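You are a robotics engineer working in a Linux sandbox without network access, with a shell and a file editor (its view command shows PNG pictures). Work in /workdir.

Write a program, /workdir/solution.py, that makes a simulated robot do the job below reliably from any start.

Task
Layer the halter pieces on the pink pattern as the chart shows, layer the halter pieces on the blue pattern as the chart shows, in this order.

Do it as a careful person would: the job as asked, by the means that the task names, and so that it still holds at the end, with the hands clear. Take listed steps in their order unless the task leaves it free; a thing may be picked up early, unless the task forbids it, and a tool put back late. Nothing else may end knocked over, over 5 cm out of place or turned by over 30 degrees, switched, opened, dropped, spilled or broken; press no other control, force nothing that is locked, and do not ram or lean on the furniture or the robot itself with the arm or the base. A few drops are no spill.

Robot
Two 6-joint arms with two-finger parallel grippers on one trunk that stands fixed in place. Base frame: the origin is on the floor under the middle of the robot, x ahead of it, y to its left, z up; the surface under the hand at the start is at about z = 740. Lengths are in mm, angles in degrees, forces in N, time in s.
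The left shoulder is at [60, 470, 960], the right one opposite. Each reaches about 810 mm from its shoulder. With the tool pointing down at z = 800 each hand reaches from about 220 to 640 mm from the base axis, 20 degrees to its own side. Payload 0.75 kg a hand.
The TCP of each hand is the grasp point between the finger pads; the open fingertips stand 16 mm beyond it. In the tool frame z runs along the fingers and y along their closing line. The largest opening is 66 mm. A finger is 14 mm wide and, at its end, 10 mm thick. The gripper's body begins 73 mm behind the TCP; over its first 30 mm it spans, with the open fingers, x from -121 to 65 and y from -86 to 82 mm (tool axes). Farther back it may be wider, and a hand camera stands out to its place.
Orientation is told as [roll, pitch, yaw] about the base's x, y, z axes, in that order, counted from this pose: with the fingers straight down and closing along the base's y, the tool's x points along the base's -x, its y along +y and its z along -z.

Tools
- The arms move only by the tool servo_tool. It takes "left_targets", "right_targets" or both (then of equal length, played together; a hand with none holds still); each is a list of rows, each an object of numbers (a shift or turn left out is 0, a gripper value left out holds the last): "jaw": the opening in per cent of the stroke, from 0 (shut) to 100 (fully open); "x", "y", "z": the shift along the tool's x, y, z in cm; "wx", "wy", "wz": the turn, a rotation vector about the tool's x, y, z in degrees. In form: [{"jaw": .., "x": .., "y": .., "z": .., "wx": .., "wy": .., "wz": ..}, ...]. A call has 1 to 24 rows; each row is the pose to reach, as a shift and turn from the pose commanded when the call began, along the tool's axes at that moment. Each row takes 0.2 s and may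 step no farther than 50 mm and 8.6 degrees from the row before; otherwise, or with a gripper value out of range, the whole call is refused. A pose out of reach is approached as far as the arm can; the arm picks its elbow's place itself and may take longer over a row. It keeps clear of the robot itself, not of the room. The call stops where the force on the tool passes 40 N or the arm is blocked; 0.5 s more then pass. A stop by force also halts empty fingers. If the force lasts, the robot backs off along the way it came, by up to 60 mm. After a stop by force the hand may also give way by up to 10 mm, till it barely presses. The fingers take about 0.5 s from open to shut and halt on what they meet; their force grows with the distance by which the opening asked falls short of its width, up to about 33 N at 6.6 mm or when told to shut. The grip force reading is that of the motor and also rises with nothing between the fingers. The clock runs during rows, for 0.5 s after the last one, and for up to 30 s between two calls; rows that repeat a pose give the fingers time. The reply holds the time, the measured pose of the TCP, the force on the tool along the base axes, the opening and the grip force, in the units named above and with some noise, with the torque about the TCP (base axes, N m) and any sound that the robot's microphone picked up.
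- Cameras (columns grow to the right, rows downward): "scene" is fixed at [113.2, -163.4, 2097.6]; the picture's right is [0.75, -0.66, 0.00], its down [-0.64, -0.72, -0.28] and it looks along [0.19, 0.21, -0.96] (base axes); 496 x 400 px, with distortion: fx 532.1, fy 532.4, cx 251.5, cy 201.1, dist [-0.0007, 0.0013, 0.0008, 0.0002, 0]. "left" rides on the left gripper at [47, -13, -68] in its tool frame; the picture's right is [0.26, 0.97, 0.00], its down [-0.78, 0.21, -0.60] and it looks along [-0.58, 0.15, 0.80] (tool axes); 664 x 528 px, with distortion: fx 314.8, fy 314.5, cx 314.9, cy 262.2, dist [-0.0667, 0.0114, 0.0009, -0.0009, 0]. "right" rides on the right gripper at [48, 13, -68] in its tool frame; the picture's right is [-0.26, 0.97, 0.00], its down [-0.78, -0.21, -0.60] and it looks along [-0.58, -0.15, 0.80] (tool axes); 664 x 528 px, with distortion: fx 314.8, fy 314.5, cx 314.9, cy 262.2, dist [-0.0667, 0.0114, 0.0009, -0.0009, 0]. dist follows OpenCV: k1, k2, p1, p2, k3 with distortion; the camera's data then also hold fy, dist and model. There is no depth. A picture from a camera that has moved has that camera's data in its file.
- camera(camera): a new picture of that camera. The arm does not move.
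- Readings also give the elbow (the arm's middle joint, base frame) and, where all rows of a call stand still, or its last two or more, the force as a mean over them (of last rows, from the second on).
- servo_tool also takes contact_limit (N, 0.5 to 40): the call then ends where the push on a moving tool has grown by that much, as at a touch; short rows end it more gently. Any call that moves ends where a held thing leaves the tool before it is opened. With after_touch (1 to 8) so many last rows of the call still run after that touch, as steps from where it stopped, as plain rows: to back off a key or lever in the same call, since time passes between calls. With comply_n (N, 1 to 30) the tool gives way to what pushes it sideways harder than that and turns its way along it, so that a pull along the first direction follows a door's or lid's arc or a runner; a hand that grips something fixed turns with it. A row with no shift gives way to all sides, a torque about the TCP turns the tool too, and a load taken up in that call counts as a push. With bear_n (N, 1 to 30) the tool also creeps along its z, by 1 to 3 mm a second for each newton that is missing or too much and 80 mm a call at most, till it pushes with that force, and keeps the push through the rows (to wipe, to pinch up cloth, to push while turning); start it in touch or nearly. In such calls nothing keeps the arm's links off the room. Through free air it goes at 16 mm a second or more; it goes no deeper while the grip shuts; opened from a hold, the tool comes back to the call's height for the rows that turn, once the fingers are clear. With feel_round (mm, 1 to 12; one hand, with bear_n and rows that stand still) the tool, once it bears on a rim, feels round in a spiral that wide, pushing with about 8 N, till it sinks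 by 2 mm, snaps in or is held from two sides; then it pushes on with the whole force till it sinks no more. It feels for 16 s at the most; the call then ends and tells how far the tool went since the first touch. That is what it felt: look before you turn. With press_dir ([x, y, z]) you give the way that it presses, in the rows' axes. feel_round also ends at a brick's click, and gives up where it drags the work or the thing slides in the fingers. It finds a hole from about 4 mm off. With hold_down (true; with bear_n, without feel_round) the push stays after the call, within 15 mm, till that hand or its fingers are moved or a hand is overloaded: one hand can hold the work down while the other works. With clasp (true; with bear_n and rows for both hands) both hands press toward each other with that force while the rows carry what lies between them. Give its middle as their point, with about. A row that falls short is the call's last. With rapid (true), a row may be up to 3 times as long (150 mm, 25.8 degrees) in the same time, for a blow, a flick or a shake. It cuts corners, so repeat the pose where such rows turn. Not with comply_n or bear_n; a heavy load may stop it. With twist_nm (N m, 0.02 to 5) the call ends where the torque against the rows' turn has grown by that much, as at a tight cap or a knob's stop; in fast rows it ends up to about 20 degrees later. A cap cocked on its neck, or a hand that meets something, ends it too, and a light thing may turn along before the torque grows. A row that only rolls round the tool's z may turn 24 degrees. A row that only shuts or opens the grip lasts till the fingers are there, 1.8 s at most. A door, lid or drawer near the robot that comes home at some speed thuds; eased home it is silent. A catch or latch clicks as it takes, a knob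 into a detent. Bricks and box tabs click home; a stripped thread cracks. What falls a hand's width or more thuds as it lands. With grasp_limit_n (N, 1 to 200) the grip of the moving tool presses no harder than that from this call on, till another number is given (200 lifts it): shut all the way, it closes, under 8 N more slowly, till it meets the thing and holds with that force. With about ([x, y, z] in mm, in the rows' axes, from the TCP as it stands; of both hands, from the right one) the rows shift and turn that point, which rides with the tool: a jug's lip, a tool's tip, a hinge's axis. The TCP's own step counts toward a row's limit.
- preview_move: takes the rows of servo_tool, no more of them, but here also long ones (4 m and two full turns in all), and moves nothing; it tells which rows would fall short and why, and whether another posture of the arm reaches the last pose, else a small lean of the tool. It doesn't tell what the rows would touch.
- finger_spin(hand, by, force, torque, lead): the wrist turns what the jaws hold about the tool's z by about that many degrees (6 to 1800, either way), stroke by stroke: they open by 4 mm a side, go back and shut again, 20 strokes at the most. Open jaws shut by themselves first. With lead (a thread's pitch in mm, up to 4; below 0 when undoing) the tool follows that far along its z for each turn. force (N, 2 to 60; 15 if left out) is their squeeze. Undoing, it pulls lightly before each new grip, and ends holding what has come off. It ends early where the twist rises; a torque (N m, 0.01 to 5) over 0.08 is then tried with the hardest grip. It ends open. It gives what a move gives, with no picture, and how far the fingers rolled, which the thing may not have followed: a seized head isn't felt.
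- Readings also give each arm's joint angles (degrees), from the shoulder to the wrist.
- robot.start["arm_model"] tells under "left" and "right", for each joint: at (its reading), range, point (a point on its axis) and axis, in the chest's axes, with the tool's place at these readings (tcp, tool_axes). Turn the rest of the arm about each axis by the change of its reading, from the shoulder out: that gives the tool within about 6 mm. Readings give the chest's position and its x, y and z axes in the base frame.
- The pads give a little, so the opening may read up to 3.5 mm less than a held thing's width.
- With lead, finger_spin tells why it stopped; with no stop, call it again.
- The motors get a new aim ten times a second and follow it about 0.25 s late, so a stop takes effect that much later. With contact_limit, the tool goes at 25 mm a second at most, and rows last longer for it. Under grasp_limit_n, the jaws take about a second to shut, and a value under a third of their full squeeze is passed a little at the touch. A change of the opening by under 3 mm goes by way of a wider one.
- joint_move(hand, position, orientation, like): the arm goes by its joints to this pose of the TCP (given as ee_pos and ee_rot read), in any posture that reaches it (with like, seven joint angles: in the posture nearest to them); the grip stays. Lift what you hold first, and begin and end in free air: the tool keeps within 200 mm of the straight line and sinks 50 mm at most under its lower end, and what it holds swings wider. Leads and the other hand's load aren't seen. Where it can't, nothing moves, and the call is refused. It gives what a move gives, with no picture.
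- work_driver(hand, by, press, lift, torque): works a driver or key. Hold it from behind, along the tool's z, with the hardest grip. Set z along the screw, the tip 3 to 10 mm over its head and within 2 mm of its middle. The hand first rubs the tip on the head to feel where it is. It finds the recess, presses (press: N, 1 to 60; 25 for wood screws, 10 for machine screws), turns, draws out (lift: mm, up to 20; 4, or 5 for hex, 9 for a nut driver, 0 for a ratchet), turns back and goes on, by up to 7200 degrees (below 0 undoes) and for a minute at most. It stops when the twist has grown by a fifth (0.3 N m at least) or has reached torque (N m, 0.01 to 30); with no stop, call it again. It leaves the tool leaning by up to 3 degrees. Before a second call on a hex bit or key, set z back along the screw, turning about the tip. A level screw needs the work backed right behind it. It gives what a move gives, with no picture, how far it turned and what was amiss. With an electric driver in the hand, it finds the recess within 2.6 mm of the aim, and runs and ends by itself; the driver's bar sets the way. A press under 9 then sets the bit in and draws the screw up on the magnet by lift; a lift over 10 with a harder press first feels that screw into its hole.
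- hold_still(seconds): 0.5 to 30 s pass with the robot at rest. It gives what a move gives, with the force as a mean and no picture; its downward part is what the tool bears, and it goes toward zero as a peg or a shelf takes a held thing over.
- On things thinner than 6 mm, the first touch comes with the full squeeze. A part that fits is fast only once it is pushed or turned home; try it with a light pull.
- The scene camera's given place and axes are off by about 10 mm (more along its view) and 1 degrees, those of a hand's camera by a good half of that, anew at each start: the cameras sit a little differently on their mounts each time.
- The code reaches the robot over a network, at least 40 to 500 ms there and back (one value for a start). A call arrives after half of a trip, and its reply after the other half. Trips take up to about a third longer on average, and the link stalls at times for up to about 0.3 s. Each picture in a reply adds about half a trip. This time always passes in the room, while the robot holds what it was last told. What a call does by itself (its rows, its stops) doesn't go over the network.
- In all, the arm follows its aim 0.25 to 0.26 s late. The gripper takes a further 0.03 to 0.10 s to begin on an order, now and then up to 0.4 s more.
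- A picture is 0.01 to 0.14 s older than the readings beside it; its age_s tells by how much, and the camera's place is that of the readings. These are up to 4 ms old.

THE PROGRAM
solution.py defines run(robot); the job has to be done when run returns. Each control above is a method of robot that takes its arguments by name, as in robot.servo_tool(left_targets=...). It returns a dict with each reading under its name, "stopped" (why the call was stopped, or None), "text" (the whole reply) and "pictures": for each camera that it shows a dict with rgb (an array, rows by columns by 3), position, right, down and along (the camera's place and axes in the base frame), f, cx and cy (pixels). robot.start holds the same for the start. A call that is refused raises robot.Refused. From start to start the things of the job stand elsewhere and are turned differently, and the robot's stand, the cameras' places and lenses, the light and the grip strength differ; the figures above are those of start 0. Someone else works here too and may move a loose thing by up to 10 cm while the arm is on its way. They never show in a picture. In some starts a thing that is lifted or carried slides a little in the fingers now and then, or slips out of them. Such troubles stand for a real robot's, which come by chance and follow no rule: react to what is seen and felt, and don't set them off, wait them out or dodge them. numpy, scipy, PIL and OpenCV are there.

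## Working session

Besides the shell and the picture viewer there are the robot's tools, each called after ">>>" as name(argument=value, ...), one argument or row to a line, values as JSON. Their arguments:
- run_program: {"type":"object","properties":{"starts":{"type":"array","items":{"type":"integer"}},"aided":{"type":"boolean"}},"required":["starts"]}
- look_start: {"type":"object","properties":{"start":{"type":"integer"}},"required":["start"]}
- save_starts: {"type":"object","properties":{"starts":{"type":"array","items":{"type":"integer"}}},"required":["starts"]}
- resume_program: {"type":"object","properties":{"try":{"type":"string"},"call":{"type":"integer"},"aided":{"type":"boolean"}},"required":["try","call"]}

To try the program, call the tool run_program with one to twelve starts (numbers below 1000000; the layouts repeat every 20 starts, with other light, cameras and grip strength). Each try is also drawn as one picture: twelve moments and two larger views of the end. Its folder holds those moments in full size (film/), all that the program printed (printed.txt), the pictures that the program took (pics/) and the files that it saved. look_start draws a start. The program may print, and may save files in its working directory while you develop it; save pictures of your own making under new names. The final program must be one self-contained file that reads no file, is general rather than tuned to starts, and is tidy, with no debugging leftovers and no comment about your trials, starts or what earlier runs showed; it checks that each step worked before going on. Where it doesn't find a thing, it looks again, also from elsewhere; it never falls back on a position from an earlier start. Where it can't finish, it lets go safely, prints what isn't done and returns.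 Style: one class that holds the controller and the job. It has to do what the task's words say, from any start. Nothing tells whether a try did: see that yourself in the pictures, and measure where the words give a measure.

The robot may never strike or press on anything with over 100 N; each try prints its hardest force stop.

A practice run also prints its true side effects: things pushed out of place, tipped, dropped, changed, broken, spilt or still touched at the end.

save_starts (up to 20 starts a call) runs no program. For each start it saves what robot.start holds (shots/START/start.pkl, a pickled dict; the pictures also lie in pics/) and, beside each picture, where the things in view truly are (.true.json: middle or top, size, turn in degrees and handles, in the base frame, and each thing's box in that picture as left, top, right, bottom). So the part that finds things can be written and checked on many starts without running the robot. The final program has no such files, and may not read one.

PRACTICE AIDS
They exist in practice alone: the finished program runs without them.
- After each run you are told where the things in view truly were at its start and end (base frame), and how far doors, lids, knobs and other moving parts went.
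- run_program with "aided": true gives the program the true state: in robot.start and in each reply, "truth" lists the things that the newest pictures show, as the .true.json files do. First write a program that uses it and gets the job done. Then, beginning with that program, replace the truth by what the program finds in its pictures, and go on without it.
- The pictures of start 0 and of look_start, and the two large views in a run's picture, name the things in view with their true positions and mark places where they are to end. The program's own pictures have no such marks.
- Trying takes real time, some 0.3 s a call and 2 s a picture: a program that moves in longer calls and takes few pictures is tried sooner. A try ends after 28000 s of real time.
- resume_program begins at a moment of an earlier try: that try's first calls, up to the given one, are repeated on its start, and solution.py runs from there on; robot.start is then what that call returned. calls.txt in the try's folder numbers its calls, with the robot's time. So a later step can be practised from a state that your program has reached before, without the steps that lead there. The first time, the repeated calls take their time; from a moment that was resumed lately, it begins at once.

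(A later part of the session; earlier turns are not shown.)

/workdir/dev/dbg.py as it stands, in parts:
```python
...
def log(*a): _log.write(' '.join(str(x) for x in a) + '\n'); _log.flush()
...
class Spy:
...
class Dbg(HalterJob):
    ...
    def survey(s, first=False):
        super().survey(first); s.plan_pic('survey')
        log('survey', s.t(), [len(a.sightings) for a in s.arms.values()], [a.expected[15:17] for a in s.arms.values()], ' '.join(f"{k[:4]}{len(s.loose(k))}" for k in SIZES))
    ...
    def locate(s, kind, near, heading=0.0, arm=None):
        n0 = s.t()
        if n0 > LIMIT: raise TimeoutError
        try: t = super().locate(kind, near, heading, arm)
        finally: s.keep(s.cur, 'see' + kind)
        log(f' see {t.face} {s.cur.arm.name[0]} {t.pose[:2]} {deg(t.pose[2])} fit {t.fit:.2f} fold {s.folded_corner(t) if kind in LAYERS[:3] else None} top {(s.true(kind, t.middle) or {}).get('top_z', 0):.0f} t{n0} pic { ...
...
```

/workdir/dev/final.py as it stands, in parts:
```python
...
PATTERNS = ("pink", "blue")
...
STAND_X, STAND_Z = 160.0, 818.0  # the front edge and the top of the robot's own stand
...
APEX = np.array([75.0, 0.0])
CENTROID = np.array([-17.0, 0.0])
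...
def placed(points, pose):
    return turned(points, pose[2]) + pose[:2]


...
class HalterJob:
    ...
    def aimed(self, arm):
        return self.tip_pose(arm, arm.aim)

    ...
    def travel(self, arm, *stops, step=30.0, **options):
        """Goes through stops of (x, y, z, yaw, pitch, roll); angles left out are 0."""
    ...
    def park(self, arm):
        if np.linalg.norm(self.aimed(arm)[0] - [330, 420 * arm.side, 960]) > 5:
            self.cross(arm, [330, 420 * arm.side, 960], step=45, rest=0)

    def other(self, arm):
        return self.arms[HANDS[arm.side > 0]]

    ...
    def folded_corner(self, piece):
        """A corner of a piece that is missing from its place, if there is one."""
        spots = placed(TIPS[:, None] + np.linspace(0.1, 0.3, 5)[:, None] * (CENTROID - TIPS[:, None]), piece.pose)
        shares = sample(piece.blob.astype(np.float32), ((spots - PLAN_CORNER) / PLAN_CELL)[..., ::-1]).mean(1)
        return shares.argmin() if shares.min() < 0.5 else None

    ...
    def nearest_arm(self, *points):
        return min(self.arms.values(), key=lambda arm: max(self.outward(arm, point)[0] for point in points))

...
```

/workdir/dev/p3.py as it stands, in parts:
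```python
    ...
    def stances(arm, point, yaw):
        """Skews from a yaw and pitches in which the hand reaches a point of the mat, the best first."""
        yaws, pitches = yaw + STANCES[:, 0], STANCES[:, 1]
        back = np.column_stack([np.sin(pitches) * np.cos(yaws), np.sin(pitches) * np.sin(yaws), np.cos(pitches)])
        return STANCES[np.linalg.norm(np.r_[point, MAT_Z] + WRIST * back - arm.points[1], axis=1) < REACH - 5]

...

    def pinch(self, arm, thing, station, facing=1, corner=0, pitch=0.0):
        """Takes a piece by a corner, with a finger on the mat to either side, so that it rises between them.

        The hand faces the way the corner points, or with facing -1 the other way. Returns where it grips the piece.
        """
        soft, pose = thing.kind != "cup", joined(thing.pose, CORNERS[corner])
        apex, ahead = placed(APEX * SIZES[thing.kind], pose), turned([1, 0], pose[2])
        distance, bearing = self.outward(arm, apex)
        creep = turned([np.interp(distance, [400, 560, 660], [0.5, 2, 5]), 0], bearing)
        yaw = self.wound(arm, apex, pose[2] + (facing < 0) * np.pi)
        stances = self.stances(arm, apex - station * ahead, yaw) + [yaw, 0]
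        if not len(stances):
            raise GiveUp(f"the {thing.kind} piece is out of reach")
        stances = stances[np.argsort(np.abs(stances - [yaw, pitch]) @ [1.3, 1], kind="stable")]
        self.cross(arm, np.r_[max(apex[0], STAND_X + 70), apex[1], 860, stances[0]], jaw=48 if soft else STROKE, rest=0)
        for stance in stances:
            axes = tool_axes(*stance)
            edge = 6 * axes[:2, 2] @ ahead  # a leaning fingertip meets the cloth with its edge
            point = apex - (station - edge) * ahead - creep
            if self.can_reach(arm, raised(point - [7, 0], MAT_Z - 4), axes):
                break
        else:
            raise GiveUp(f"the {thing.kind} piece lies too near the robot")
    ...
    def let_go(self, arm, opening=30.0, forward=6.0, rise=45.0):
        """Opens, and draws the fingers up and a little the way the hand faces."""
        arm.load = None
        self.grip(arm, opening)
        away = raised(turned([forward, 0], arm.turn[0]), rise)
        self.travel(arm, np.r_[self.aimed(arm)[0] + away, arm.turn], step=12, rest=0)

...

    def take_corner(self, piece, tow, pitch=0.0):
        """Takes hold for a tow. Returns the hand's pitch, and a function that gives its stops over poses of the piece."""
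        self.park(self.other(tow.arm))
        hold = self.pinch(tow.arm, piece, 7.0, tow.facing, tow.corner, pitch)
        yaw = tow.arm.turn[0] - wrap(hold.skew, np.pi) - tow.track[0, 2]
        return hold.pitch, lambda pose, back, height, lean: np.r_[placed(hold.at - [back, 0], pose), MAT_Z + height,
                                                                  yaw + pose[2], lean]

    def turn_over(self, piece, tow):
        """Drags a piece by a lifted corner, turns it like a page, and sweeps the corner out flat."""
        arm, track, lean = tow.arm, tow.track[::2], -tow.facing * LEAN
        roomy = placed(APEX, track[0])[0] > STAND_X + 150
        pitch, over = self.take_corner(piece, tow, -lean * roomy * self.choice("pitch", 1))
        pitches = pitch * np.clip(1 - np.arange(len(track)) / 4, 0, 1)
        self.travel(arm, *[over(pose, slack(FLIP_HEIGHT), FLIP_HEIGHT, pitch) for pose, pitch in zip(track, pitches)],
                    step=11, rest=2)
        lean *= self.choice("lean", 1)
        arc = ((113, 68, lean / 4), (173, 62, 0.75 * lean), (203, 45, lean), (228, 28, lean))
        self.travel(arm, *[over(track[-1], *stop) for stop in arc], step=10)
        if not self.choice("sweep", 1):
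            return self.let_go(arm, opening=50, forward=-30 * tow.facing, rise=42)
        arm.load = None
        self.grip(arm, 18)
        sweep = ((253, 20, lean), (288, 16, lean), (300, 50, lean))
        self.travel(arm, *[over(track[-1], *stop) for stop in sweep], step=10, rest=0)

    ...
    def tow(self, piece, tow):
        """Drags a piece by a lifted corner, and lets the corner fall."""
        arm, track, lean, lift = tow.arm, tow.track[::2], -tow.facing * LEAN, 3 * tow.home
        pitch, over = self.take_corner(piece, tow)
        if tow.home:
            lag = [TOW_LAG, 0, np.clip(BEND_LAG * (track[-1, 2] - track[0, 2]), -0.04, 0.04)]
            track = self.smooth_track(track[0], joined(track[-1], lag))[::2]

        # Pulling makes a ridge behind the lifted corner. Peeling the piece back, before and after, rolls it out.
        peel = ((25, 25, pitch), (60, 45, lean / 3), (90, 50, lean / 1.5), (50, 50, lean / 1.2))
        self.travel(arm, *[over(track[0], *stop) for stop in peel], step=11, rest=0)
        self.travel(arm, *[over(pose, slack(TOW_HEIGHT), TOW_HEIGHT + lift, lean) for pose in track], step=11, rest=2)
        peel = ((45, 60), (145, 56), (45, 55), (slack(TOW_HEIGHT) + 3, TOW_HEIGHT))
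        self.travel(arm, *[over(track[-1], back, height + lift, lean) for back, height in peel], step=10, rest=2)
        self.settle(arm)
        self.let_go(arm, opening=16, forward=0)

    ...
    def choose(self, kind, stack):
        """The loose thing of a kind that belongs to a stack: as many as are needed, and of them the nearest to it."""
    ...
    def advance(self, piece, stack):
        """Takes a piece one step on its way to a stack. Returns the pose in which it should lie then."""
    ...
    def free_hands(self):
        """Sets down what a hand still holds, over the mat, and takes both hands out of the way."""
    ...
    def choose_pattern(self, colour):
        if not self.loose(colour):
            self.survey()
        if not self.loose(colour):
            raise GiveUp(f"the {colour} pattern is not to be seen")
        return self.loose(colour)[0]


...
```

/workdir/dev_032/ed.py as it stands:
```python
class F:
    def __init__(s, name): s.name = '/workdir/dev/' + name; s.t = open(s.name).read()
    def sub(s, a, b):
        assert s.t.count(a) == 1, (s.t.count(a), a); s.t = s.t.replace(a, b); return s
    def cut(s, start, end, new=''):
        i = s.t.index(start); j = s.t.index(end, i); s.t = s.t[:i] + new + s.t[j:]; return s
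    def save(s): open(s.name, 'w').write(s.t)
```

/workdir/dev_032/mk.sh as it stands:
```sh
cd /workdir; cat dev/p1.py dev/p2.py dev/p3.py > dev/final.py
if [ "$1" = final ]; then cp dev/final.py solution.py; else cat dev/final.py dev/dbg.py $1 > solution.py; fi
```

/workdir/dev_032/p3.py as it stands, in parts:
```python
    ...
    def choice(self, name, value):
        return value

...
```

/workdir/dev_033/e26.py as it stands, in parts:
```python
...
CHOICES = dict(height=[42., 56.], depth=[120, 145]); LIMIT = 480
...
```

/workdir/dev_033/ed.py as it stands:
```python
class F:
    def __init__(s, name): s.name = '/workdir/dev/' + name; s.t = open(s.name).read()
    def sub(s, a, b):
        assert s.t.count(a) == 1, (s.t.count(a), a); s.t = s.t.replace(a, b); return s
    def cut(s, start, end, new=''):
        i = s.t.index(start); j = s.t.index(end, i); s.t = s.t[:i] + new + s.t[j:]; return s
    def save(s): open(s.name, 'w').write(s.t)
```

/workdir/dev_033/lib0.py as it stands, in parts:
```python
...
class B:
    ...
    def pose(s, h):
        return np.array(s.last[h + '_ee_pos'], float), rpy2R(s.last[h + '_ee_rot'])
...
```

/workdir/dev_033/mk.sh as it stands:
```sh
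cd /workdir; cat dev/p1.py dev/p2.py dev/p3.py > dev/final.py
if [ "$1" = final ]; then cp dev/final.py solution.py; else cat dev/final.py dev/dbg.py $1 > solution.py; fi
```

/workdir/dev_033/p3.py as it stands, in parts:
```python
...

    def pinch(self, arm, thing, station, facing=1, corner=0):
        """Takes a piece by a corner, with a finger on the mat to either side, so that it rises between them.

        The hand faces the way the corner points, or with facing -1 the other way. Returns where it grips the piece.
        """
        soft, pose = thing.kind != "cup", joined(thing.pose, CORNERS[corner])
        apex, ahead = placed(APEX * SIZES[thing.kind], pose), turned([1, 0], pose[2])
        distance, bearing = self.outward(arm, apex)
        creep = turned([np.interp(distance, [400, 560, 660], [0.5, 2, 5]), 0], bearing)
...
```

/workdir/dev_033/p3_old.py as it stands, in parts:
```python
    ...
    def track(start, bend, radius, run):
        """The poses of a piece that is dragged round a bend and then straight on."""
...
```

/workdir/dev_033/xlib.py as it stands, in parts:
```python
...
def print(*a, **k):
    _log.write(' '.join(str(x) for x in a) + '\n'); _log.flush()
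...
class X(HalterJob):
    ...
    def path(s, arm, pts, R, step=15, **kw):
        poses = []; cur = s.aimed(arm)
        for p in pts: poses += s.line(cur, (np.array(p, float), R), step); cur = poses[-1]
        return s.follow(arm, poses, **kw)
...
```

>>> run_program(
  starts=[20,21,22,23,24,26,27,32,35,36],
  aided=true,
)

```text
start 20: the program ran to its end; ended at 128 s after 68 calls; force stops 0; side effects: none; picture: runs/035_start20/film.png
truly, at the start (base frame, mm): gold piece middle [379.0, 466.0, 750.0]; gold piece middle [555.0, 120.0, 750.0]; mesh piece middle [521.0, 293.0, 750.0]; mesh piece middle [345.0, -226.0, 750.0]; lining piece middle [345.0, 120.0, 750.0]; lining piece middle [521.0, -53.0, 750.0]; triangle cup middle [526.0, 466.0, 763.0]; triangle cup middle [526.0, -226.0, 763.0]; pink pattern middle [362.0, 293.0, 751.0], turned -90.0 degrees; blue pattern middle [362.0, -53.0, 751.0], turned -90.0 degrees; green work board middle [450.0, 120.0, 744.0], turned -90.0 degrees
truly, at the end (base frame, mm): gold piece middle [403.0, 484.0, 750.0]; gold piece middle [555.0, 120.0, 750.0]; mesh piece middle [521.0, 293.0, 750.0]; mesh piece middle [345.0, -226.0, 750.0]; lining piece middle [345.0, 120.0, 750.0]; lining piece middle [521.0, -53.0, 750.0]; triangle cup middle [526.0, 466.0, 763.0]; triangle cup middle [526.0, -226.0, 763.0]; pink pattern middle [362.0, 293.0, 751.0], turned -90.0 degrees; blue pattern middle [362.0, -53.0, 751.0], turned -90.0 degrees; skirt on a hanger middle [598.0, -625.0, 1092.0], turned -178.0 degrees; green work board middle [450.0, 120.0, 744.0], turned -90.0 degrees; blouse on a hanger middle [594.0, -702.0, 1118.0], turned 178.0 degrees

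start 21: the program ran to its end; ended at 99 s after 58 calls; force stops 1, the hardest at 44 N; side effects: none; picture: runs/035_start21/film.png
truly, at the start (base frame, mm): gold piece middle [330.0, 316.0, 750.0]; gold piece middle [505.0, -30.0, 750.0]; mesh piece middle [471.0, 143.0, 750.0]; mesh piece middle [294.0, -376.0, 750.0]; lining piece middle [295.0, -30.0, 750.0]; lining piece middle [470.0, -203.0, 750.0]; triangle cup middle [476.0, 316.0, 763.0]; triangle cup middle [476.0, -376.0, 763.0]; pink pattern middle [312.0, 143.0, 751.0], turned -90.0 degrees; blue pattern middle [312.0, -203.0, 751.0], turned -90.0 degrees; green work board middle [400.0, -30.0, 744.0], turned -90.0 degrees; black thumb nut middle [715.0, -290.0, 1175.0], turned -90.0 degrees; black thumb nut middle [715.0, -230.0, 1175.0], turned -90.0 degrees; chart middle [754.0, -207.0, 873.0], turned -85.0 degrees; winder bed middle [760.0, -30.0, 1200.0], turned -90.0 degrees
truly, at the end (base frame, mm): gold piece middle [324.0, 316.0, 750.0]; gold piece middle [505.0, -30.0, 750.0]; mesh piece middle [471.0, 143.0, 750.0]; mesh piece middle [294.0, -376.0, 750.0]; lining piece middle [295.0, -30.0, 750.0]; lining piece middle [471.0, -203.0, 750.0]; triangle cup middle [476.0, 316.0, 763.0]; triangle cup middle [476.0, -376.0, 763.0]; pink pattern middle [312.0, 143.0, 751.0], turned -90.0 degrees; blue pattern middle [312.0, -203.0, 751.0], turned -90.0 degrees; green work board middle [400.0, -30.0, 744.0], turned -90.0 degrees; skirt on a hanger middle [548.0, -775.0, 1092.0], turned -178.0 degrees

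start 22: the program ran to its end; ended at 140 s after 68 calls; force stops 0; side effects: none; picture: runs/035_start22/film.png
truly, at the start (base frame, mm): gold piece middle [329.0, 466.0, 750.0]; gold piece middle [505.0, 120.0, 750.0]; mesh piece middle [471.0, 293.0, 750.0]; mesh piece middle [295.0, -226.0, 750.0]; lining piece middle [295.0, 120.0, 750.0]; lining piece middle [471.0, -53.0, 750.0]; triangle cup middle [476.0, 466.0, 763.0]; triangle cup middle [476.0, -226.0, 763.0]; pink pattern middle [312.0, 293.0, 751.0], turned -90.0 degrees; blue pattern middle [312.0, -53.0, 751.0], turned -90.0 degrees; green work board middle [400.0, 120.0, 744.0], turned -90.0 degrees; chart middle [729.0, -34.0, 873.0], turned -85.0 degrees; black thumb nut middle [715.0, -80.0, 1175.0], turned -90.0 degrees; black thumb nut middle [715.0, -140.0, 1175.0], turned -90.0 degrees
truly, at the end (base frame, mm): gold piece middle [357.0, 484.0, 750.0]; gold piece middle [505.0, 120.0, 750.0]; mesh piece middle [471.0, 293.0, 750.0]; mesh piece middle [295.0, -226.0, 750.0]; lining piece middle [295.0, 120.0, 750.0]; lining piece middle [471.0, -53.0, 750.0]; triangle cup middle [476.0, 466.0, 763.0]; triangle cup middle [476.0, -226.0, 763.0]; pink pattern middle [312.0, 293.0, 751.0], turned -90.0 degrees; blue pattern middle [312.0, -53.0, 751.0], turned -90.0 degrees; skirt on a hanger middle [548.0, -625.0, 1092.0], turned -178.0 degrees; green work board middle [400.0, 120.0, 744.0], turned -90.0 degrees; blouse on a hanger middle [544.0, -702.0, 1118.0], turned 178.0 degrees

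start 23: the program ran to its end; ended at 242 s after 141 calls; force stops 2, the hardest at 40 N; side effects: none; picture: runs/035_start23/film.png
truly, at the start (base frame, mm): gold piece middle [330.0, 316.0, 750.0]; gold piece middle [505.0, -30.0, 750.0]; mesh piece middle [471.0, 143.0, 750.0]; mesh piece middle [294.0, -376.0, 750.0]; lining piece middle [295.0, -30.0, 750.0]; lining piece middle [470.0, -203.0, 750.0]; triangle cup middle [476.0, 316.0, 763.0]; triangle cup middle [476.0, -376.0, 763.0]; pink pattern middle [312.0, 143.0, 751.0], turned -90.0 degrees; blue pattern middle [312.0, -203.0, 751.0], turned -90.0 degrees; green work board middle [400.0, -30.0, 744.0], turned -90.0 degrees; black thumb nut middle [715.0, -230.0, 1175.0], turned -90.0 degrees; black thumb nut middle [715.0, -290.0, 1175.0], turned -90.0 degrees
truly, at the end (base frame, mm): gold piece middle [350.0, 338.0, 750.0]; gold piece middle [291.0, -196.0, 757.0]; mesh piece middle [471.0, 143.0, 750.0]; mesh piece middle [294.0, -376.0, 750.0]; lining piece middle [302.0, -396.0, 756.0]; lining piece middle [471.0, -203.0, 750.0]; triangle cup middle [476.0, 316.0, 763.0]; triangle cup middle [476.0, -376.0, 763.0]; pink pattern middle [312.0, 143.0, 751.0], turned -90.0 degrees; blue pattern middle [312.0, -203.0, 751.0], turned -90.0 degrees; green work board middle [400.0, -30.0, 744.0], turned -90.0 degrees; chart middle [716.0, -222.0, 873.0], turned -88.0 degrees

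start 24: the program ran to its end; ended at 537 s after 230 calls; force stops 2, the hardest at 40 N; side effects: none; picture: runs/035_start24/film.png
truly, at the start (base frame, mm): gold piece middle [330.0, 316.0, 750.0]; gold piece middle [505.0, -30.0, 750.0]; mesh piece middle [471.0, 143.0, 750.0]; mesh piece middle [294.0, -376.0, 750.0]; lining piece middle [295.0, -30.0, 750.0]; lining piece middle [470.0, -203.0, 750.0]; triangle cup middle [476.0, 316.0, 763.0]; triangle cup middle [476.0, -376.0, 763.0]; pink pattern middle [312.0, 143.0, 751.0], turned -90.0 degrees; blue pattern middle [312.0, -203.0, 751.0], turned -90.0 degrees; green work board middle [400.0, -30.0, 744.0], turned -90.0 degrees; black thumb nut middle [715.0, -230.0, 1175.0], turned -90.0 degrees; chart middle [740.0, -207.0, 873.0], turned -94.0 degrees
truly, at the end (base frame, mm): gold piece middle [352.0, 342.0, 750.0]; gold piece middle [545.0, 91.0, 753.0]; mesh piece middle [471.0, 143.0, 750.0]; mesh piece middle [294.0, -376.0, 750.0]; lining piece middle [261.0, -378.0, 764.0]; lining piece middle [471.0, -203.0, 750.0]; triangle cup middle [476.0, 316.0, 763.0]; triangle cup middle [476.0, -376.0, 763.0]; pink pattern middle [312.0, 143.0, 751.0], turned -90.0 degrees; blue pattern middle [312.0, -203.0, 751.0], turned -90.0 degrees; green work board middle [400.0, -30.0, 744.0], turned -90.0 degrees

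start 26: the program ran to its end; ended at 261 s after 147 calls; force stops 4, the hardest at 40 N; side effects: none; picture: runs/035_start26/film.png
truly, at the start (base frame, mm): gold piece middle [330.0, 316.0, 750.0]; gold piece middle [505.0, -30.0, 750.0]; mesh piece middle [471.0, 143.0, 750.0]; mesh piece middle [294.0, -376.0, 750.0]; lining piece middle [295.0, -30.0, 750.0]; lining piece middle [470.0, -203.0, 750.0]; triangle cup middle [476.0, 316.0, 763.0]; triangle cup middle [476.0, -376.0, 763.0]; pink pattern middle [312.0, 143.0, 751.0], turned -90.0 degrees; blue pattern middle [312.0, -203.0, 751.0], turned -90.0 degrees; green work board middle [400.0, -30.0, 744.0], turned -90.0 degrees; empty bobbin middle [715.0, 150.0, 1175.0], turned -90.0 degrees; brass thumb nut middle [715.0, 205.0, 1175.0], turned -90.0 degrees; tension spring middle [715.0, 260.0, 1177.0], turned -90.0 degrees; spool cap middle [715.0, 315.0, 1175.0], turned -90.0 degrees; bronze washer middle [778.0, 150.0, 1178.0], turned -90.0 degrees
truly, at the end (base frame, mm): gold piece middle [375.0, 363.0, 750.0]; gold piece middle [297.0, -201.0, 754.0]; mesh piece middle [471.0, 143.0, 750.0]; mesh piece middle [294.0, -376.0, 750.0]; lining piece middle [285.0, -381.0, 757.0]; lining piece middle [471.0, -203.0, 750.0]; triangle cup middle [476.0, 316.0, 763.0]; triangle cup middle [476.0, -376.0, 763.0]; pink pattern middle [312.0, 143.0, 751.0], turned -90.0 degrees; blue pattern middle [312.0, -203.0, 751.0], turned -90.0 degrees; green work board middle [400.0, -30.0, 744.0], turned -90.0 degrees; spool cap middle [715.0, 315.0, 1175.0], turned -90.0 degrees

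start 27: the program ran to its end; ended at 128 s after 68 calls; force stops 1, the hardest at 44 N; side effects: none; picture: runs/035_start27/film.png
truly, at the start (base frame, mm): gold piece middle [330.0, 466.0, 750.0]; gold piece middle [505.0, 120.0, 750.0]; mesh piece middle [471.0, 293.0, 750.0]; mesh piece middle [294.0, -226.0, 750.0]; lining piece middle [295.0, 120.0, 750.0]; lining piece middle [471.0, -53.0, 750.0]; triangle cup middle [476.0, 466.0, 763.0]; triangle cup middle [476.0, -226.0, 763.0]; pink pattern middle [312.0, 293.0, 751.0], turned -90.0 degrees; blue pattern middle [312.0, -53.0, 751.0], turned -90.0 degrees; green work board middle [400.0, 120.0, 744.0], turned -90.0 degrees; chart middle [756.0, -65.0, 873.0], turned -85.0 degrees
truly, at the end (base frame, mm): gold piece middle [356.0, 486.0, 750.0]; gold piece middle [505.0, 120.0, 750.0]; mesh piece middle [471.0, 293.0, 750.0]; mesh piece middle [294.0, -226.0, 750.0]; lining piece middle [295.0, 120.0, 750.0]; lining piece middle [471.0, -53.0, 750.0]; triangle cup middle [476.0, 466.0, 763.0]; triangle cup middle [476.0, -226.0, 763.0]; pink pattern middle [312.0, 293.0, 751.0], turned -90.0 degrees; blue pattern middle [312.0, -53.0, 751.0], turned -90.0 degrees; skirt on a hanger middle [548.0, -625.0, 1092.0], turned -178.0 degrees; green work board middle [400.0, 120.0, 744.0], turned -90.0 degrees; blouse on a hanger middle [544.0, -703.0, 1118.0], turned 178.0 degrees

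start 32: the program ran to its end; ended at 251 s after 144 calls; force stops 2, the hardest at 40 N; side effects: none; picture: runs/035_start32/film.png
truly, at the start (base frame, mm): gold piece middle [330.0, 416.0, 750.0]; gold piece middle [505.0, 70.0, 750.0]; mesh piece middle [471.0, 243.0, 750.0]; mesh piece middle [294.0, -276.0, 750.0]; lining piece middle [295.0, 70.0, 750.0]; lining piece middle [471.0, -103.0, 750.0]; triangle cup middle [476.0, 416.0, 763.0]; triangle cup middle [476.0, -276.0, 763.0]; pink pattern middle [312.0, 243.0, 751.0], turned -90.0 degrees; blue pattern middle [312.0, -103.0, 751.0], turned -90.0 degrees; green work board middle [400.0, 70.0, 744.0], turned -90.0 degrees; chart middle [744.0, -36.0, 873.0], turned -89.0 degrees
truly, at the end (base frame, mm): gold piece middle [352.0, 439.0, 750.0]; gold piece middle [298.0, -107.0, 755.0]; mesh piece middle [471.0, 243.0, 750.0]; mesh piece middle [295.0, -276.0, 750.0]; lining piece middle [276.0, -269.0, 759.0]; lining piece middle [471.0, -103.0, 750.0]; triangle cup middle [476.0, 416.0, 763.0]; triangle cup middle [476.0, -276.0, 763.0]; pink pattern middle [312.0, 243.0, 751.0], turned -90.0 degrees; blue pattern middle [312.0, -103.0, 751.0], turned -90.0 degrees; green work board middle [400.0, 70.0, 744.0], turned -90.0 degrees

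start 35: the program ran to its end; ended at 262 s after 139 calls; force stops 2, the hardest at 40 N; side effects: none; picture: runs/035_start35/film.png
truly, at the start (base frame, mm): gold piece middle [380.0, 416.0, 750.0]; gold piece middle [555.0, 70.0, 750.0]; mesh piece middle [521.0, 243.0, 750.0]; mesh piece middle [344.0, -276.0, 750.0]; lining piece middle [345.0, 70.0, 750.0]; lining piece middle [521.0, -103.0, 750.0]; triangle cup middle [526.0, 416.0, 763.0]; triangle cup middle [526.0, -276.0, 763.0]; pink pattern middle [362.0, 243.0, 751.0], turned -90.0 degrees; blue pattern middle [362.0, -103.0, 751.0], turned -90.0 degrees; green work board middle [450.0, 70.0, 744.0], turned -90.0 degrees
truly, at the end (base frame, mm): gold piece middle [406.0, 436.0, 750.0]; gold piece middle [347.0, -110.0, 755.0]; mesh piece middle [521.0, 243.0, 750.0]; mesh piece middle [345.0, -276.0, 750.0]; lining piece middle [353.0, -239.0, 758.0]; lining piece middle [521.0, -103.0, 750.0]; triangle cup middle [526.0, 416.0, 763.0]; triangle cup middle [526.0, -276.0, 763.0]; pink pattern middle [362.0, 243.0, 751.0], turned -90.0 degrees; blue pattern middle [362.0, -103.0, 751.0], turned -90.0 degrees; green work board middle [450.0, 70.0, 744.0], turned -90.0 degrees

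start 36: the program ran to its end; ended at 307 s after 160 calls; force stops 2, the hardest at 40 N; side effects: none; picture: runs/035_start36/film.png
truly, at the start (base frame, mm): gold piece middle [279.0, 366.0, 750.0]; gold piece middle [455.0, 20.0, 750.0]; mesh piece middle [421.0, 193.0, 750.0]; mesh piece middle [245.0, -326.0, 750.0]; lining piece middle [245.0, 20.0, 750.0]; lining piece middle [421.0, -153.0, 750.0]; triangle cup middle [426.0, 366.0, 763.0]; triangle cup middle [426.0, -326.0, 763.0]; pink pattern middle [262.0, 193.0, 751.0], turned -90.0 degrees; blue pattern middle [262.0, -153.0, 751.0], turned -90.0 degrees; green work board middle [350.0, 20.0, 744.0], turned -90.0 degrees; black thumb nut middle [665.0, -180.0, 1175.0], turned -90.0 degrees; empty bobbin middle [665.0, 200.0, 1175.0], turned -90.0 degrees; brass thumb nut middle [665.0, 255.0, 1175.0], turned -90.0 degrees
truly, at the end (base frame, mm): gold piece middle [293.0, 346.0, 750.0]; gold piece middle [247.0, -152.0, 761.0]; mesh piece middle [421.0, 193.0, 750.0]; mesh piece middle [245.0, -326.0, 750.0]; lining piece middle [227.0, -317.0, 760.0]; lining piece middle [421.0, -153.0, 750.0]; triangle cup middle [426.0, 366.0, 763.0]; triangle cup middle [426.0, -326.0, 763.0]; pink pattern middle [262.0, 193.0, 751.0], turned -90.0 degrees; blue pattern middle [262.0, -153.0, 751.0], turned -90.0 degrees; green work board middle [350.0, 20.0, 744.0], turned -90.0 degrees; brass thumb nut middle [665.0, 255.0, 1175.0], turned -90.0 degrees
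```

```bash
cd /workdir; for s in 20 21 22 27; do echo == $s; tail -n +4 runs/035_start$s/log.txt | cut -c1-170 | grep -v '^ *[~^]' | tail -9; done; for s in 23 24 26 32 35 36; do echo == $s; tail -n +4 runs/035_start$s/log.txt | grep -v "see lining" | cut -c1-130 | head -24; done
```

```text
== 20
    s.discard('lining', (pink.pose + blue.pose)[:2] / 2 - [17, 0], blue.pose[:2] - [17, 165])
  File "solution.py", line 1458, in discard
    s.pinch(arm, piece, 8.0); p = s.aimed(arm)[0]
  File "solution.py", line 1399, in pinch
    s.gs = 0; s.lands = 0; h = super().pinch(arm, thing, *a, **k)
  File "solution.py", line 874, in pinch
    raise GiveUp(f"the {thing.kind} piece is out of reach")
<run_path>.GiveUp: the lining piece is out of reach

== 21
    pitch, over = self.take_corner(piece, tow, -lean * roomy * self.choice("pitch", 1))
  File "solution.py", line 1037, in take_corner
    hold = self.pinch(tow.arm, piece, 7.0, tow.facing, tow.corner, pitch)
  File "solution.py", line 1399, in pinch
    s.gs = 0; s.lands = 0; h = super().pinch(arm, thing, *a, **k)
  File "solution.py", line 911, in pinch
    raise GiveUp(f"the fingers got no firm hold of the {thing.kind} piece")
<run_path>.GiveUp: the fingers got no firm hold of the gold piece

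== 22
    s.discard('lining', (pink.pose + blue.pose)[:2] / 2 - [17, 0], blue.pose[:2] - [17, 165])
  File "solution.py", line 1458, in discard
    s.pinch(arm, piece, 8.0); p = s.aimed(arm)[0]
  File "solution.py", line 1399, in pinch
    s.gs = 0; s.lands = 0; h = super().pinch(arm, thing, *a, **k)
  File "solution.py", line 874, in pinch
    raise GiveUp(f"the {thing.kind} piece is out of reach")
<run_path>.GiveUp: the lining piece is out of reach

== 27
    s.discard('lining', (pink.pose + blue.pose)[:2] / 2 - [17, 0], blue.pose[:2] - [17, 165])
  File "solution.py", line 1458, in discard
    s.pinch(arm, piece, 8.0); p = s.aimed(arm)[0]
  File "solution.py", line 1399, in pinch
    s.gs = 0; s.lands = 0; h = super().pinch(arm, thing, *a, **k)
  File "solution.py", line 874, in pinch
    raise GiveUp(f"the {thing.kind} piece is out of reach")
<run_path>.GiveUp: the lining piece is out of reach

== 23
 see glitter l [311.  312.9] -180.0 fit 0.94 fold None top 750 t74 pic 4
  tow flip l corner 0 facing -1 bend 48.0 cost 113 to [360.1 352.2] 48.0
  pinch l [-5.6] h -0.2 pitch 0.0 skew 0.0 o 1.5 lands 1 stops 1
 see plain l [360.2 348.3] 49.2 fit 0.94 fold None top 753 t116 pic 7
  pinch r [-8.3] h -1.9 pitch 0.0 skew 0.0 o 1.6 lands 1 stops 0
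 see glitter r [487.5 -33.2] 180.0 fit 0.90 fold None top 750 t148 pic 10
  tow flip r corner 0 facing -1 bend 12.0 cost 175 to [399.9 -54.9] 12.0
  choice pitch 1
  pinch r [-7.4] h 0.2 pitch -30.0 skew 0.0 o 1.7 lands 1 stops 0
 see plain r [370.5 -59.1] 14.7 fit 0.77 fold None top 758 t190 pic 13
  tow home r corner -1 facing 1 bend -14.7 cost 103 to [ 310.7 -206.2] -0.1
  forced facing -1
  pinch r [-12.7] h -1.8 pitch 0.0 skew 0.0 o 1.8 lands 2 stops 1
LIES blue plain [[-6, -1], [1, 1], [-9, 15]] f whole 0.40 rim 0.71 true [-4.  7.] top 766 pic 16
== 24
 see glitter l [312.3 313.2] 179.9 fit 0.93 fold None top 750 t94 pic 4
  tow flip l corner 0 facing -1 bend 48.0 cost 117 to [361.5 352.4] 47.9
  pinch l [-6.2] h 1.6 pitch 0.0 skew 0.0 o 1.7 lands 1 stops 1
 see plain l [363.1 352.5] 47.4 fit 0.98 fold None top 754 t144 pic 7
  pinch r [-7.2] h -0.3 pitch 0.0 skew 0.0 o 1.4 lands 1 stops 0
 see glitter r [488.8 -32.8] -179.9 fit 0.94 fold None top 750 t186 pic 10
  tow flip r corner 0 facing -1 bend 12.0 cost 174 to [401.2 -54.7] 12.1
  choice pitch 1
  pinch r [-12.2] h 1.6 pitch -30.0 skew 0.0 o 1.9 lands 1 stops 0
 see plain r [374.4 -87.1] -110.3 fit 0.39 fold None top 768 t238 pic 13
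  tow shift r corner 1 facing 1 bend 48.0 cost 505 to [418.2 -30.6] -62.3
  there [-3.2  6.3] f 0.65 0.86
  pinch r [-7.2] h 0.3 pitch 0.0 skew 0.0 o 1.7 lands 1 stops 1
 see plain r [426.6   2.9] 38.4 fit 0.48 fold 0 top 779 t300 pic 16
  UNROLL 0
  choice low 7
 see plain l [534.3  73.3] 21.2 fit 0.43 fold 0 top 775 t330 pic 17
  UNROLL 0
  choice low 7
TROUBLE <run_path>.GiveUp: the gold piece is not where it was
survey 433 [22, 23] [array([0., 0.]), array([0., 0.])] gold1 mesh2 lini1 cup2 pink1 blue1
survey 484 [27, 28] [array([0., 0.]), array([0., 0.])] gold1 mesh2 lini1 cup2 pink1 blue1
survey 535 [32, 33] [array([0., 0.]), array([0., 0.])] gold1 mesh2 lini1 cup2 pink1 blue1
== 26
 see glitter l [309.7 315.6] -179.9 fit 0.85 fold None top 750 t75 pic 4
  tow flip l corner 0 facing -1 bend 48.0 cost 119 to [358.7 355. ] 48.1
  pinch l [-9.4] h 1.6 pitch 0.0 skew 0.0 o 2.7 lands 2 stops 1
 see plain l [383.5 371.6] 42.7 fit 0.49 fold 0 top 773 t123 pic 7
  UNROLL 0
  choice low 11
 see plain l [384.6 375.1] 46.4 fit 0.77 fold None top 754 t142 pic 8
  pinch r [-4.6] h 0.6 pitch 0.0 skew 0.0 o 1.6 lands 1 stops 1
 see glitter r [486.2 -30.7] -179.9 fit 0.93 fold None top 750 t175 pic 11
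  tow flip r corner 0 facing -1 bend 12.0 cost 177 to [398.6 -52.5] 12.1
  choice pitch 0
  pinch r [-6.5] h 0.7 pitch 0.0 skew 0.0 o 1.4 lands 1 stops 1
 see plain r [394.2 -55.3] 13.9 fit 0.97 fold None top 753 t215 pic 14
  tow home r corner -1 facing 1 bend -14.0 cost 29 to [ 309.4 -203.6] -0.1
  forced facing -1
  pinch r [-6.9] h 0.7 pitch 0.0 skew 0.0 o 1.6 lands 1 stops 1
LIES blue plain [[1, 3], [2, 1], [3, 4]] f whole 0.75 rim 0.68 true [2. 2.] top 760 pic 17
== 32
 see glitter l [306.1 411.3] -180.0 fit 0.94 fold None top 750 t74 pic 4
  tow flip l corner 0 facing -1 bend 48.0 cost 135 to [355.3 450.6] 48.0
  pinch l [-6.5] h -0.6 pitch 0.0 skew 0.0 o 1.8 lands 2 stops 1
 see plain l [357.7 446.7] 45.9 fit 0.96 fold None top 753 t123 pic 7
  pinch r [-6.6] h 2.5 pitch -30.0 skew 0.0 o 1.5 lands 1 stops 0
 see glitter l [482.6  65.2] 180.0 fit 0.95 fold None top 750 t159 pic 10
  tow flip l corner 0 facing -1 bend 0.0 cost 146 to [431.6  65.2] -0.0
  choice pitch 1
  pinch l [-11.6] h 1.8 pitch -30.0 skew -0.0 o 2.0 lands 1 stops 0
 see plain l [428.6  62.5] -0.7 fit 0.87 fold None top 759 t202 pic 13
  tow home l corner -1 facing 1 bend 0.7 cost 84 to [ 305.8 -107.8] -0.1
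  forced facing -1
  pinch l [-6.1] h -0.3 pitch 0.0 skew 0.0 o 1.8 lands 1 stops 1
LIES blue plain [[3, -6], [3, -6], [5, -2]] f whole 0.67 rim 0.65 true [ 3. -4.] top 762 pic 16
== 35
 see glitter l [358.8 416.5] -180.0 fit 0.94 fold None top 750 t77 pic 4
  tow flip l corner 0 facing -1 bend 48.0 cost 114 to [407.9 455.9] 48.0
  pinch l [-6.6] h -0.7 pitch 0.0 skew 0.0 o 1.6 lands 1 stops 1
 see plain l [414.2 449.6] 47.2 fit 0.97 fold 2 top 753 t122 pic 7
  pinch r [-6.6] h 2.2 pitch -36.0 skew 8.0 o 1.5 lands 1 stops 0
 see glitter l [535.2  70.4] 180.0 fit 0.94 fold None top 750 t160 pic 10
  tow flip l corner 0 facing -1 bend -12.0 cost 191 to [476.7  89. ] -12.0
  choice pitch 1
  pinch l [-11.4] h 1.4 pitch -30.0 skew 0.0 o 1.4 lands 1 stops 0
 see plain l [464.3  83.3] -7.7 fit 0.97 fold None top 758 t206 pic 13
  tow home l corner -1 facing 1 bend 7.6 cost 104 to [ 358.5 -102.6] -0.0
  forced facing -1
  pinch l [-6.9] h -0.9 pitch 0.0 skew 0.0 o 2.1 lands 1 stops 1
LIES blue plain [[1, -9], [3, -8], [2, -3]] f whole 0.66 rim 0.66 true [ 2. -7.] top 761 pic 16
== 36
 see glitter l [258.3 364.5] 179.6 fit 0.84 fold None top 750 t77 pic 4
  tow shift l corner 1 facing 1 bend 0.0 cost 156 to [289.9 313.5] 179.6
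  pinch l [-7.6] h 0.5 pitch 0.0 skew 0.0 o 1.6 lands 1 stops 0
 see glitter l [291.5 308.7] 177.0 fit 0.89 fold None top 757 t124 pic 7
  tow flip l corner 0 facing -1 bend 84.0 cost 183 to [283.  369.8] 81.0
  pinch l [-5.4] h 1.7 pitch 6.0 skew -0.0 o 1.4 lands 1 stops 0
 see plain l [290.5 362. ] 83.7 fit 0.97 fold None top 754 t162 pic 10
  pinch r [-7.2] h -0.3 pitch 0.0 skew 0.0 o 1.7 lands 1 stops 1
 see glitter l [434.7  18.4] 179.8 fit 0.89 fold None top 750 t200 pic 13
  tow flip r corner 0 facing -1 bend -36.0 cost 183 to [399.1  10.8] -36.2
  choice pitch 1
  pinch r [-10.5] h 1.7 pitch -30.0 skew -0.0 o 1.7 lands 1 stops 0
 see plain l [377.9  28.2] -38.5 fit 0.67 fold None top 760 t249 pic 16
  tow home r corner -1 facing 1 bend 38.5 cost 196 to [ 257.9 -154.3] -0.1
  forced facing -1
  there [-4.9  3.5] f 0.77 0.88
  pinch r [-5.5] h -0.2 pitch 0.0 skew 0.0 o 1.9 lands 1 stops 1
LIES blue plain [[-3, -11], [20, -27], [-11, 22]] f whole 0.26 rim 0.81 true [2. 1.] top 783 pic 19
```

```bash
cd /workdir; R=runs/035_start; python dev/top.py tmp/o.png 5 300 130 ${R}23/x_013* ${R}24/x_013* ${R}32/x_013* ${R}35/x_013* ${R}36/x_016* ${R}23/x_016* ${R}24/x_016* ${R}24/x_017* ${R}26/x_007* ${R}36/x_019* ${R}26/x_008* ${R}26/x_014* ${R}26/x_017* ${R}32/x_016* ${R}35/x_016* 2>&1 | tail -3; cat dev/top.py
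```

```text
# top.py out cols size span files... : views from above, centred on the gold
import sys, pickle, cv2, numpy as np; sys.path[:0]=['/workdir/dev']
import final as m
out, cols, size, span = sys.argv[1], int(sys.argv[2]), int(sys.argv[3]), float(sys.argv[4]); ims=[]
for f in sys.argv[5:]:
    d=pickle.load(open(f[:-4]+'.pkl','rb')); img=cv2.imread(f[:-4]+'.png')
    ray=d['axes']@m.rays(d['pic'],[[332,264]])[0]; c=d['place']+ray*(750-d['place'][2])/ray[2]
    gs=[t for t in d['truth'] or [] if 'gold' in t['name']]
    if gs: c=np.array(min(gs,key=lambda t:np.linalg.norm(np.array(t['centre'][:2])-c[:2]))['centre'],float)
    c[2]=751; g=np.linspace(span,-span,size)
    P=c+g[:,None,None]*np.array([1.,0,0])+g[None,:,None]*np.array([0,1.,0])
    im=m.sample(img,m.project(d['pic'],d['place'],d['axes'],P)); im=(255*(im/255.)**0.8).astype(np.uint8)
    cv2.putText(im,f.split('/')[-2][4:].replace('start','s')+' '+f.split('/')[-1][2:14],(4,14),0,0.45,(0,255,255),1); ims.append(im)
while len(ims)%cols: ims.append(ims[0]*0)
cv2.imwrite(out,np.vstack([np.hstack(ims[i:i+cols]) for i in range(0,len(ims),cols)]))
```

```bash
cd /workdir; R=runs/035_start; L=""; for x in 23/x_013 24/x_013 32/x_013 35/x_013 36/x_016 23/x_016 24/x_016 24/x_017 26/x_007 36/x_019 26/x_008 26/x_014 26/x_017 32/x_016 35/x_016; do L="$L $(ls ${R}${x}*.png)"; done; python dev/top.py tmp/o.png 5 300 120 $L
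```

```text
(no output)
```

View /workdir/tmp/o.png

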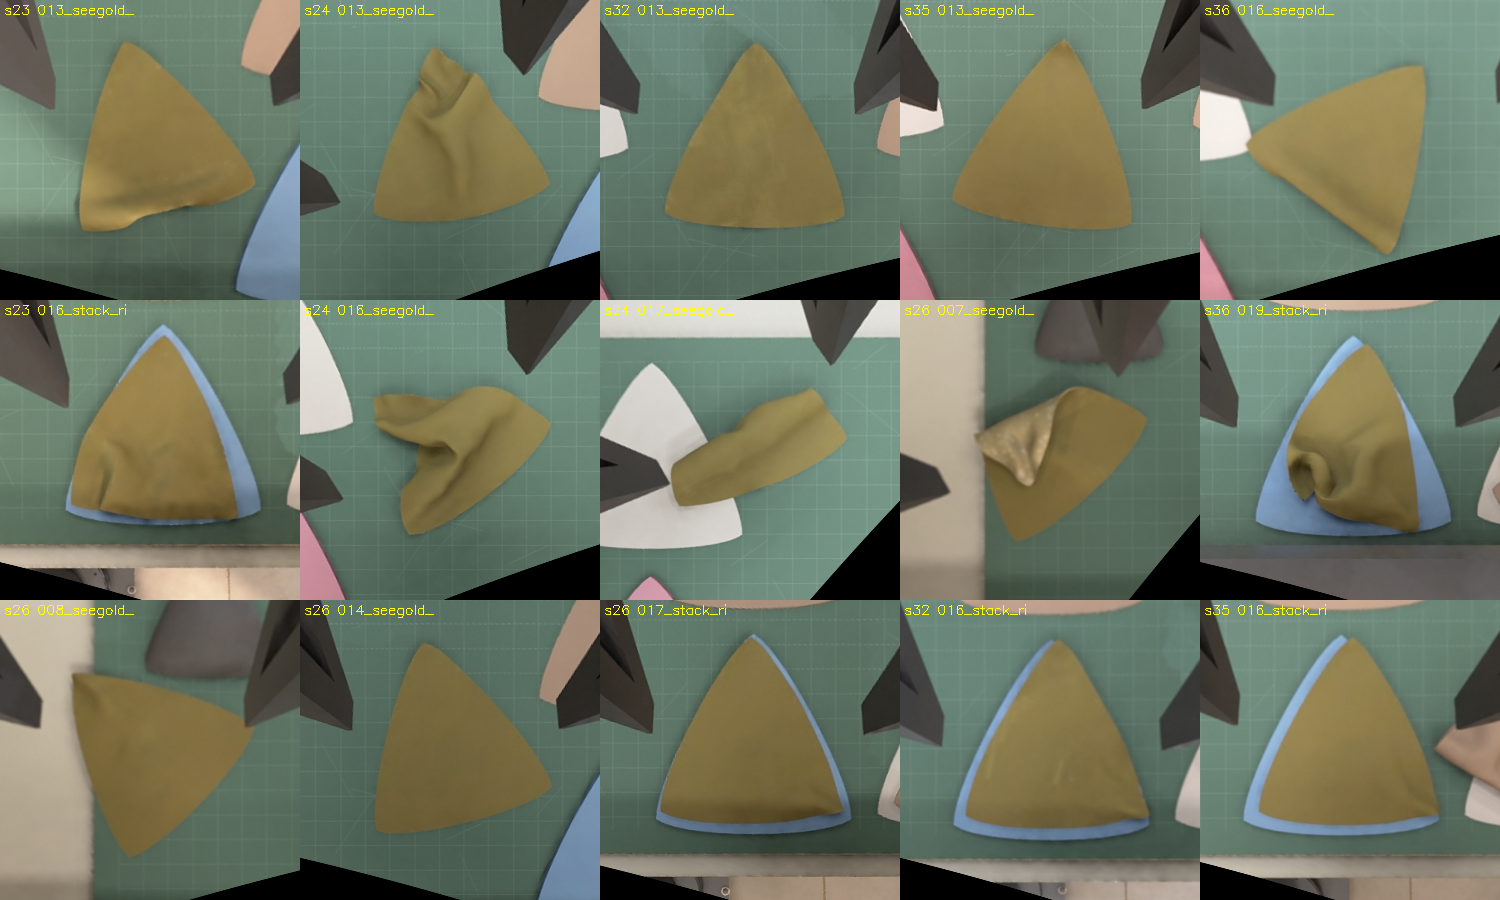

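```bash
cd /workdir; cat > tmp/fl.py <<'EOF'
import re, glob, sys
rows=[]
for f in sorted(glob.glob('runs/0[23]*/log.txt')):
    L=open(f).read().split('\n')
    for i,l in enumerate(L):
        if l.startswith('  tow flip'):
            rest=L[i+1:i+9]; p=next((x for x in rest if x.startswith('  pinch')),None); k=next((j for j,x in enumerate(rest) if x.startswith(' see')),None)
            if p is None or k is None: continue
            prev=[x for x in L[:i] if x.startswith(' see')][-1]
            m=re.search(r'pinch (.) \[ ?(-?[\d.]+)\] h (-?[\d.]+) pitch (-?[\d.]+) skew (-?[\d.]+) o ([\d.]+)',p)
            if not m: continue
            fit=float(re.search(r'fit ([\d.]+)',rest[k]).group(1))
            g=lambda s:[float(v) for v in re.search(r'\[(.*?)\]',s).group(1).split()]
            t=re.search(r'corner (-?\d) facing (-?\d) bend (-?[\d.]+)',l)
            rows.append((f[5:8]+f[14:16].strip('/'),m.group(1),*map(float,m.groups()[1:]),*t.groups(),g(prev),g(l),fit))
print(len(rows))
import numpy as np
for r in rows:
    if r[-1]<0.8 or (len(sys.argv)>1 and r[0][:3]>=sys.argv[1] and r[-3][0]>400): print(r[0],r[1],'depth',r[2],'h',r[3],'p',r[4],'o',r[6],'c',r[7],'f',r[8],'b',r[9],np.round(r[10]),np.round(r[11]),r[12], '<<<' if r[12]<0.8 else '')
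for name,sel in (('g1',[r for r in rows if r[10][0]<400]),('g2',[r for r in rows if r[10][0]>=400])):
    for lo,hi in ((0,6),(6,7),(7,8),(8,9),(9,20)):
        s=[r for r in sel if lo<=-r[2]<hi]; print(name,lo,hi,len(s),sum(r[-1]<0.8 for r in s))
EOF
python tmp/fl.py 026
```

```text
35
03320 l depth -5.2 h 0.2 p 0.0 o 1.7 c 0 f -1 b 0.0 [542. 122.] [491. 122.] 0.34 <<<
03321 r depth -7.3 h 0.2 p 0.0 o 1.5 c 0 f -1 b 12.0 [486. -33.] [399. -55.] 0.97 
03322 l depth -9.2 h 1.0 p 0.0 o 1.9 c 0 f -1 b 0.0 [488. 118.] [437. 118.] 0.92 
03323 r depth -5.2 h -1.5 p 0.0 o 1.5 c 0 f -1 b 12.0 [488. -33.] [400. -55.] 0.32 <<<
03324 r depth -6.1 h 0.1 p 0.0 o 1.7 c 0 f -1 b 12.0 [489. -33.] [401. -55.] 0.97 
03326 r depth -7.1 h 0.4 p 0.0 o 1.6 c 0 f -1 b 12.0 [486. -31.] [398. -52.] 0.98 
03327 l depth -9.9 h 0.7 p 0.0 o 1.7 c 0 f -1 b 0.0 [488. 115.] [437. 115.] 0.55 <<<
03332 l depth -10.2 h 0.1 p 0.0 o 1.9 c 0 f -1 b -12.0 [483.  65.] [439.  82.] 0.35 <<<
03335 l depth -9.0 h -0.6 p 0.0 o 1.9 c 0 f -1 b -12.0 [535.  70.] [477.  89.] 0.25 <<<
03336 r depth -6.9 h -0.1 p 0.0 o 1.5 c 0 f -1 b -24.0 [435.  18.] [443.   8.] 0.95 
03523 r depth -7.4 h 0.2 p -30.0 o 1.7 c 0 f -1 b 12.0 [488. -33.] [400. -55.] 0.77 <<<
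03524 r depth -12.2 h 1.6 p -30.0 o 1.9 c 0 f -1 b 12.0 [489. -33.] [401. -55.] 0.39 <<<
03526 l depth -9.4 h 1.6 p 0.0 o 2.7 c 0 f -1 b 48.0 [310. 316.] [359. 355.] 0.49 <<<
03526 r depth -6.5 h 0.7 p 0.0 o 1.4 c 0 f -1 b 12.0 [486. -31.] [399. -52.] 0.97 
03532 l depth -11.6 h 1.8 p -30.0 o 2.0 c 0 f -1 b 0.0 [483.  65.] [432.  65.] 0.87 
03535 l depth -11.4 h 1.4 p -30.0 o 1.4 c 0 f -1 b -12.0 [535.  70.] [477.  89.] 0.97 
03536 r depth -10.5 h 1.7 p -30.0 o 1.7 c 0 f -1 b -36.0 [435.  18.] [399.  11.] 0.67 <<<
g1 0 6 7 0
g1 6 7 7 0
g1 7 8 3 0
g1 8 9 0 0
g1 9 20 2 1
g2 0 6 2 2
g2 6 7 3 0
g2 7 8 3 1
g2 8 9 0 0
g2 9 20 8 5
```

```bash
cd /workdir; sed -n 4,8p runs/035_start21/log.txt | cut -c1-150; python - <<'EOF'
import sys; sys.path.insert(0, '/workdir/dev')
from ed import F
f = F('p3.py')
f.sub('def pinch(self, arm, thing, station, facing=1, corner=0, pitch=0.0):', 'def pinch(self, arm, thing, station, facing=1, corner=0):')
f.sub('''        stances = stances[np.argsort(np.abs(stances - [yaw, pitch]) @ [1.3, 1], kind="stable")]
''', '')
f.sub('def take_corner(self, piece, tow, pitch=0.0):', 'def take_corner(self, piece, tow):')
f.sub('tow.facing, tow.corner, pitch)', 'tow.facing, tow.corner)')
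f.sub('''        roomy = placed(APEX, track[0])[0] > STAND_X + 150
        pitch, over = self.take_corner(piece, tow, -lean * roomy * self.choice("pitch", 1))
''', '''        pitch, over = self.take_corner(piece, tow)
''')
f.save()
EOF
cat > dev/e36.py <<'EOF'


class Ex(Dbg):
    def discard(s, kind, near, tos):
        piece = s.locate(kind, near); arm = s.nearest_arm(placed(APEX, piece.pose)); to = tos[int(arm.side < 0)]; s.park(s.other(arm))
        s.pinch(arm, piece, 8.0); p = s.aimed(arm)[0]
        s.travel(arm, np.r_[p[0] - 60, p[1], 920], np.r_[to[0] - 60, to[1], 920], np.r_[to[0] + 40, to[1], 790], step=35, rest=0); s.let_go(arm)
    def flip(s, stack, near):
        piece = s.locate('gold', near); s.sweeps = 0
        for _ in range(4):
            try: pose = s.advance(piece, stack)
            except GiveUp: s.free_hands(); pose = piece.pose
            piece = s.locate('gold', placed(CENTROID, pose), pose[2])
            if piece.face == 'plain' and (piece.fit > 0.65 or s.sweeps == 2 or s.folded_corner(piece) is None): break
    def run(s):
        s.survey(first=True)
        for colour in PATTERNS: s.stacks[colour] = SimpleNamespace(colour=colour, pose=np.r_[s.choose_pattern(colour).middle + [18, 0], 0], layers=0)
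        pink, blue = s.stacks.values(); g1, g2 = s.choose('gold', pink).middle, s.choose('gold', blue).middle
        CHOICES.update(lean=[-0.8], sweep=[0], low=[10, 13])
        s.flip(pink, g1)
        s.discard('lining', (pink.pose + blue.pose)[:2] / 2 - [17, 0], [pink.pose[:2] + [0, 20], blue.pose[:2] - [17, 165]])
        CHOICES.update(lean=[0.67])
        s.flip(blue, g2)
LIMIT = 400
def run(robot):
    try: Ex(Spy(robot)).run()
    except TimeoutError: pass
    except Exception: log(traceback.format_exc()[-500:])
EOF
sh dev/mk.sh dev/e36.py;  OMP_NUM_THREADS=1 timeout 500 python tmp/t.py 7 2>&1 | tail -12
```

```text
 see glitter l [310.  313.3] -180.0 fit 0.90 fold None top 750 t72 pic 4
  tow flip l corner 0 facing -1 bend 48.0 cost 111 to [359.1 352.6] 48.0
  GRIPSTOP stopped in row 1 (left hand): the force on the tool passed its limit at 44 N (the readings are from after the stop); the
 File "solution.py", line 1046, in turn_over
    pitch, over = self.take_corner(piece, tow, -lean * roomy * self.choice("pitch", 1))
 see glitter l [311.8 465.8] 180.0 fit 0.99 fold None top 750 t48 pic 2
  tow flip l corner 0 facing -1 bend 48.0 cost 135 to [360.9 505.1] 48.0
  pinch l [-6.5] h 0.0 pitch 0.0 skew 0.0 o 1.5 lands 1 stops 0
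 see plain l [360.9 497.2] 46.1 fit 0.97 fold None top 750 t83 pic 5
 see lining l [311.7 119.8] 0.0 fit 0.99 fold None top 750 t87 pic 6
  pinch l [-8.8] h -0.0 pitch 0.0 skew 0.0 o 1.5 lands 1 stops 0
 see glitter l [487.7 119.9] 180.0 fit 0.99 fold None top 750 t112 pic 8
  tow flip l corner 0 facing -1 bend 0.0 cost 91 to [436.7 119.9] -0.0
  pinch l [-6.] h -0.0 pitch 0.0 skew 0.0 o 1.5 lands 1 stops 0
 see plain l [430.9 119.7] -0.2 fit 0.98 fold None top 750 t146 pic 11

149.19999999999982 73 24 30.77894163131714
```

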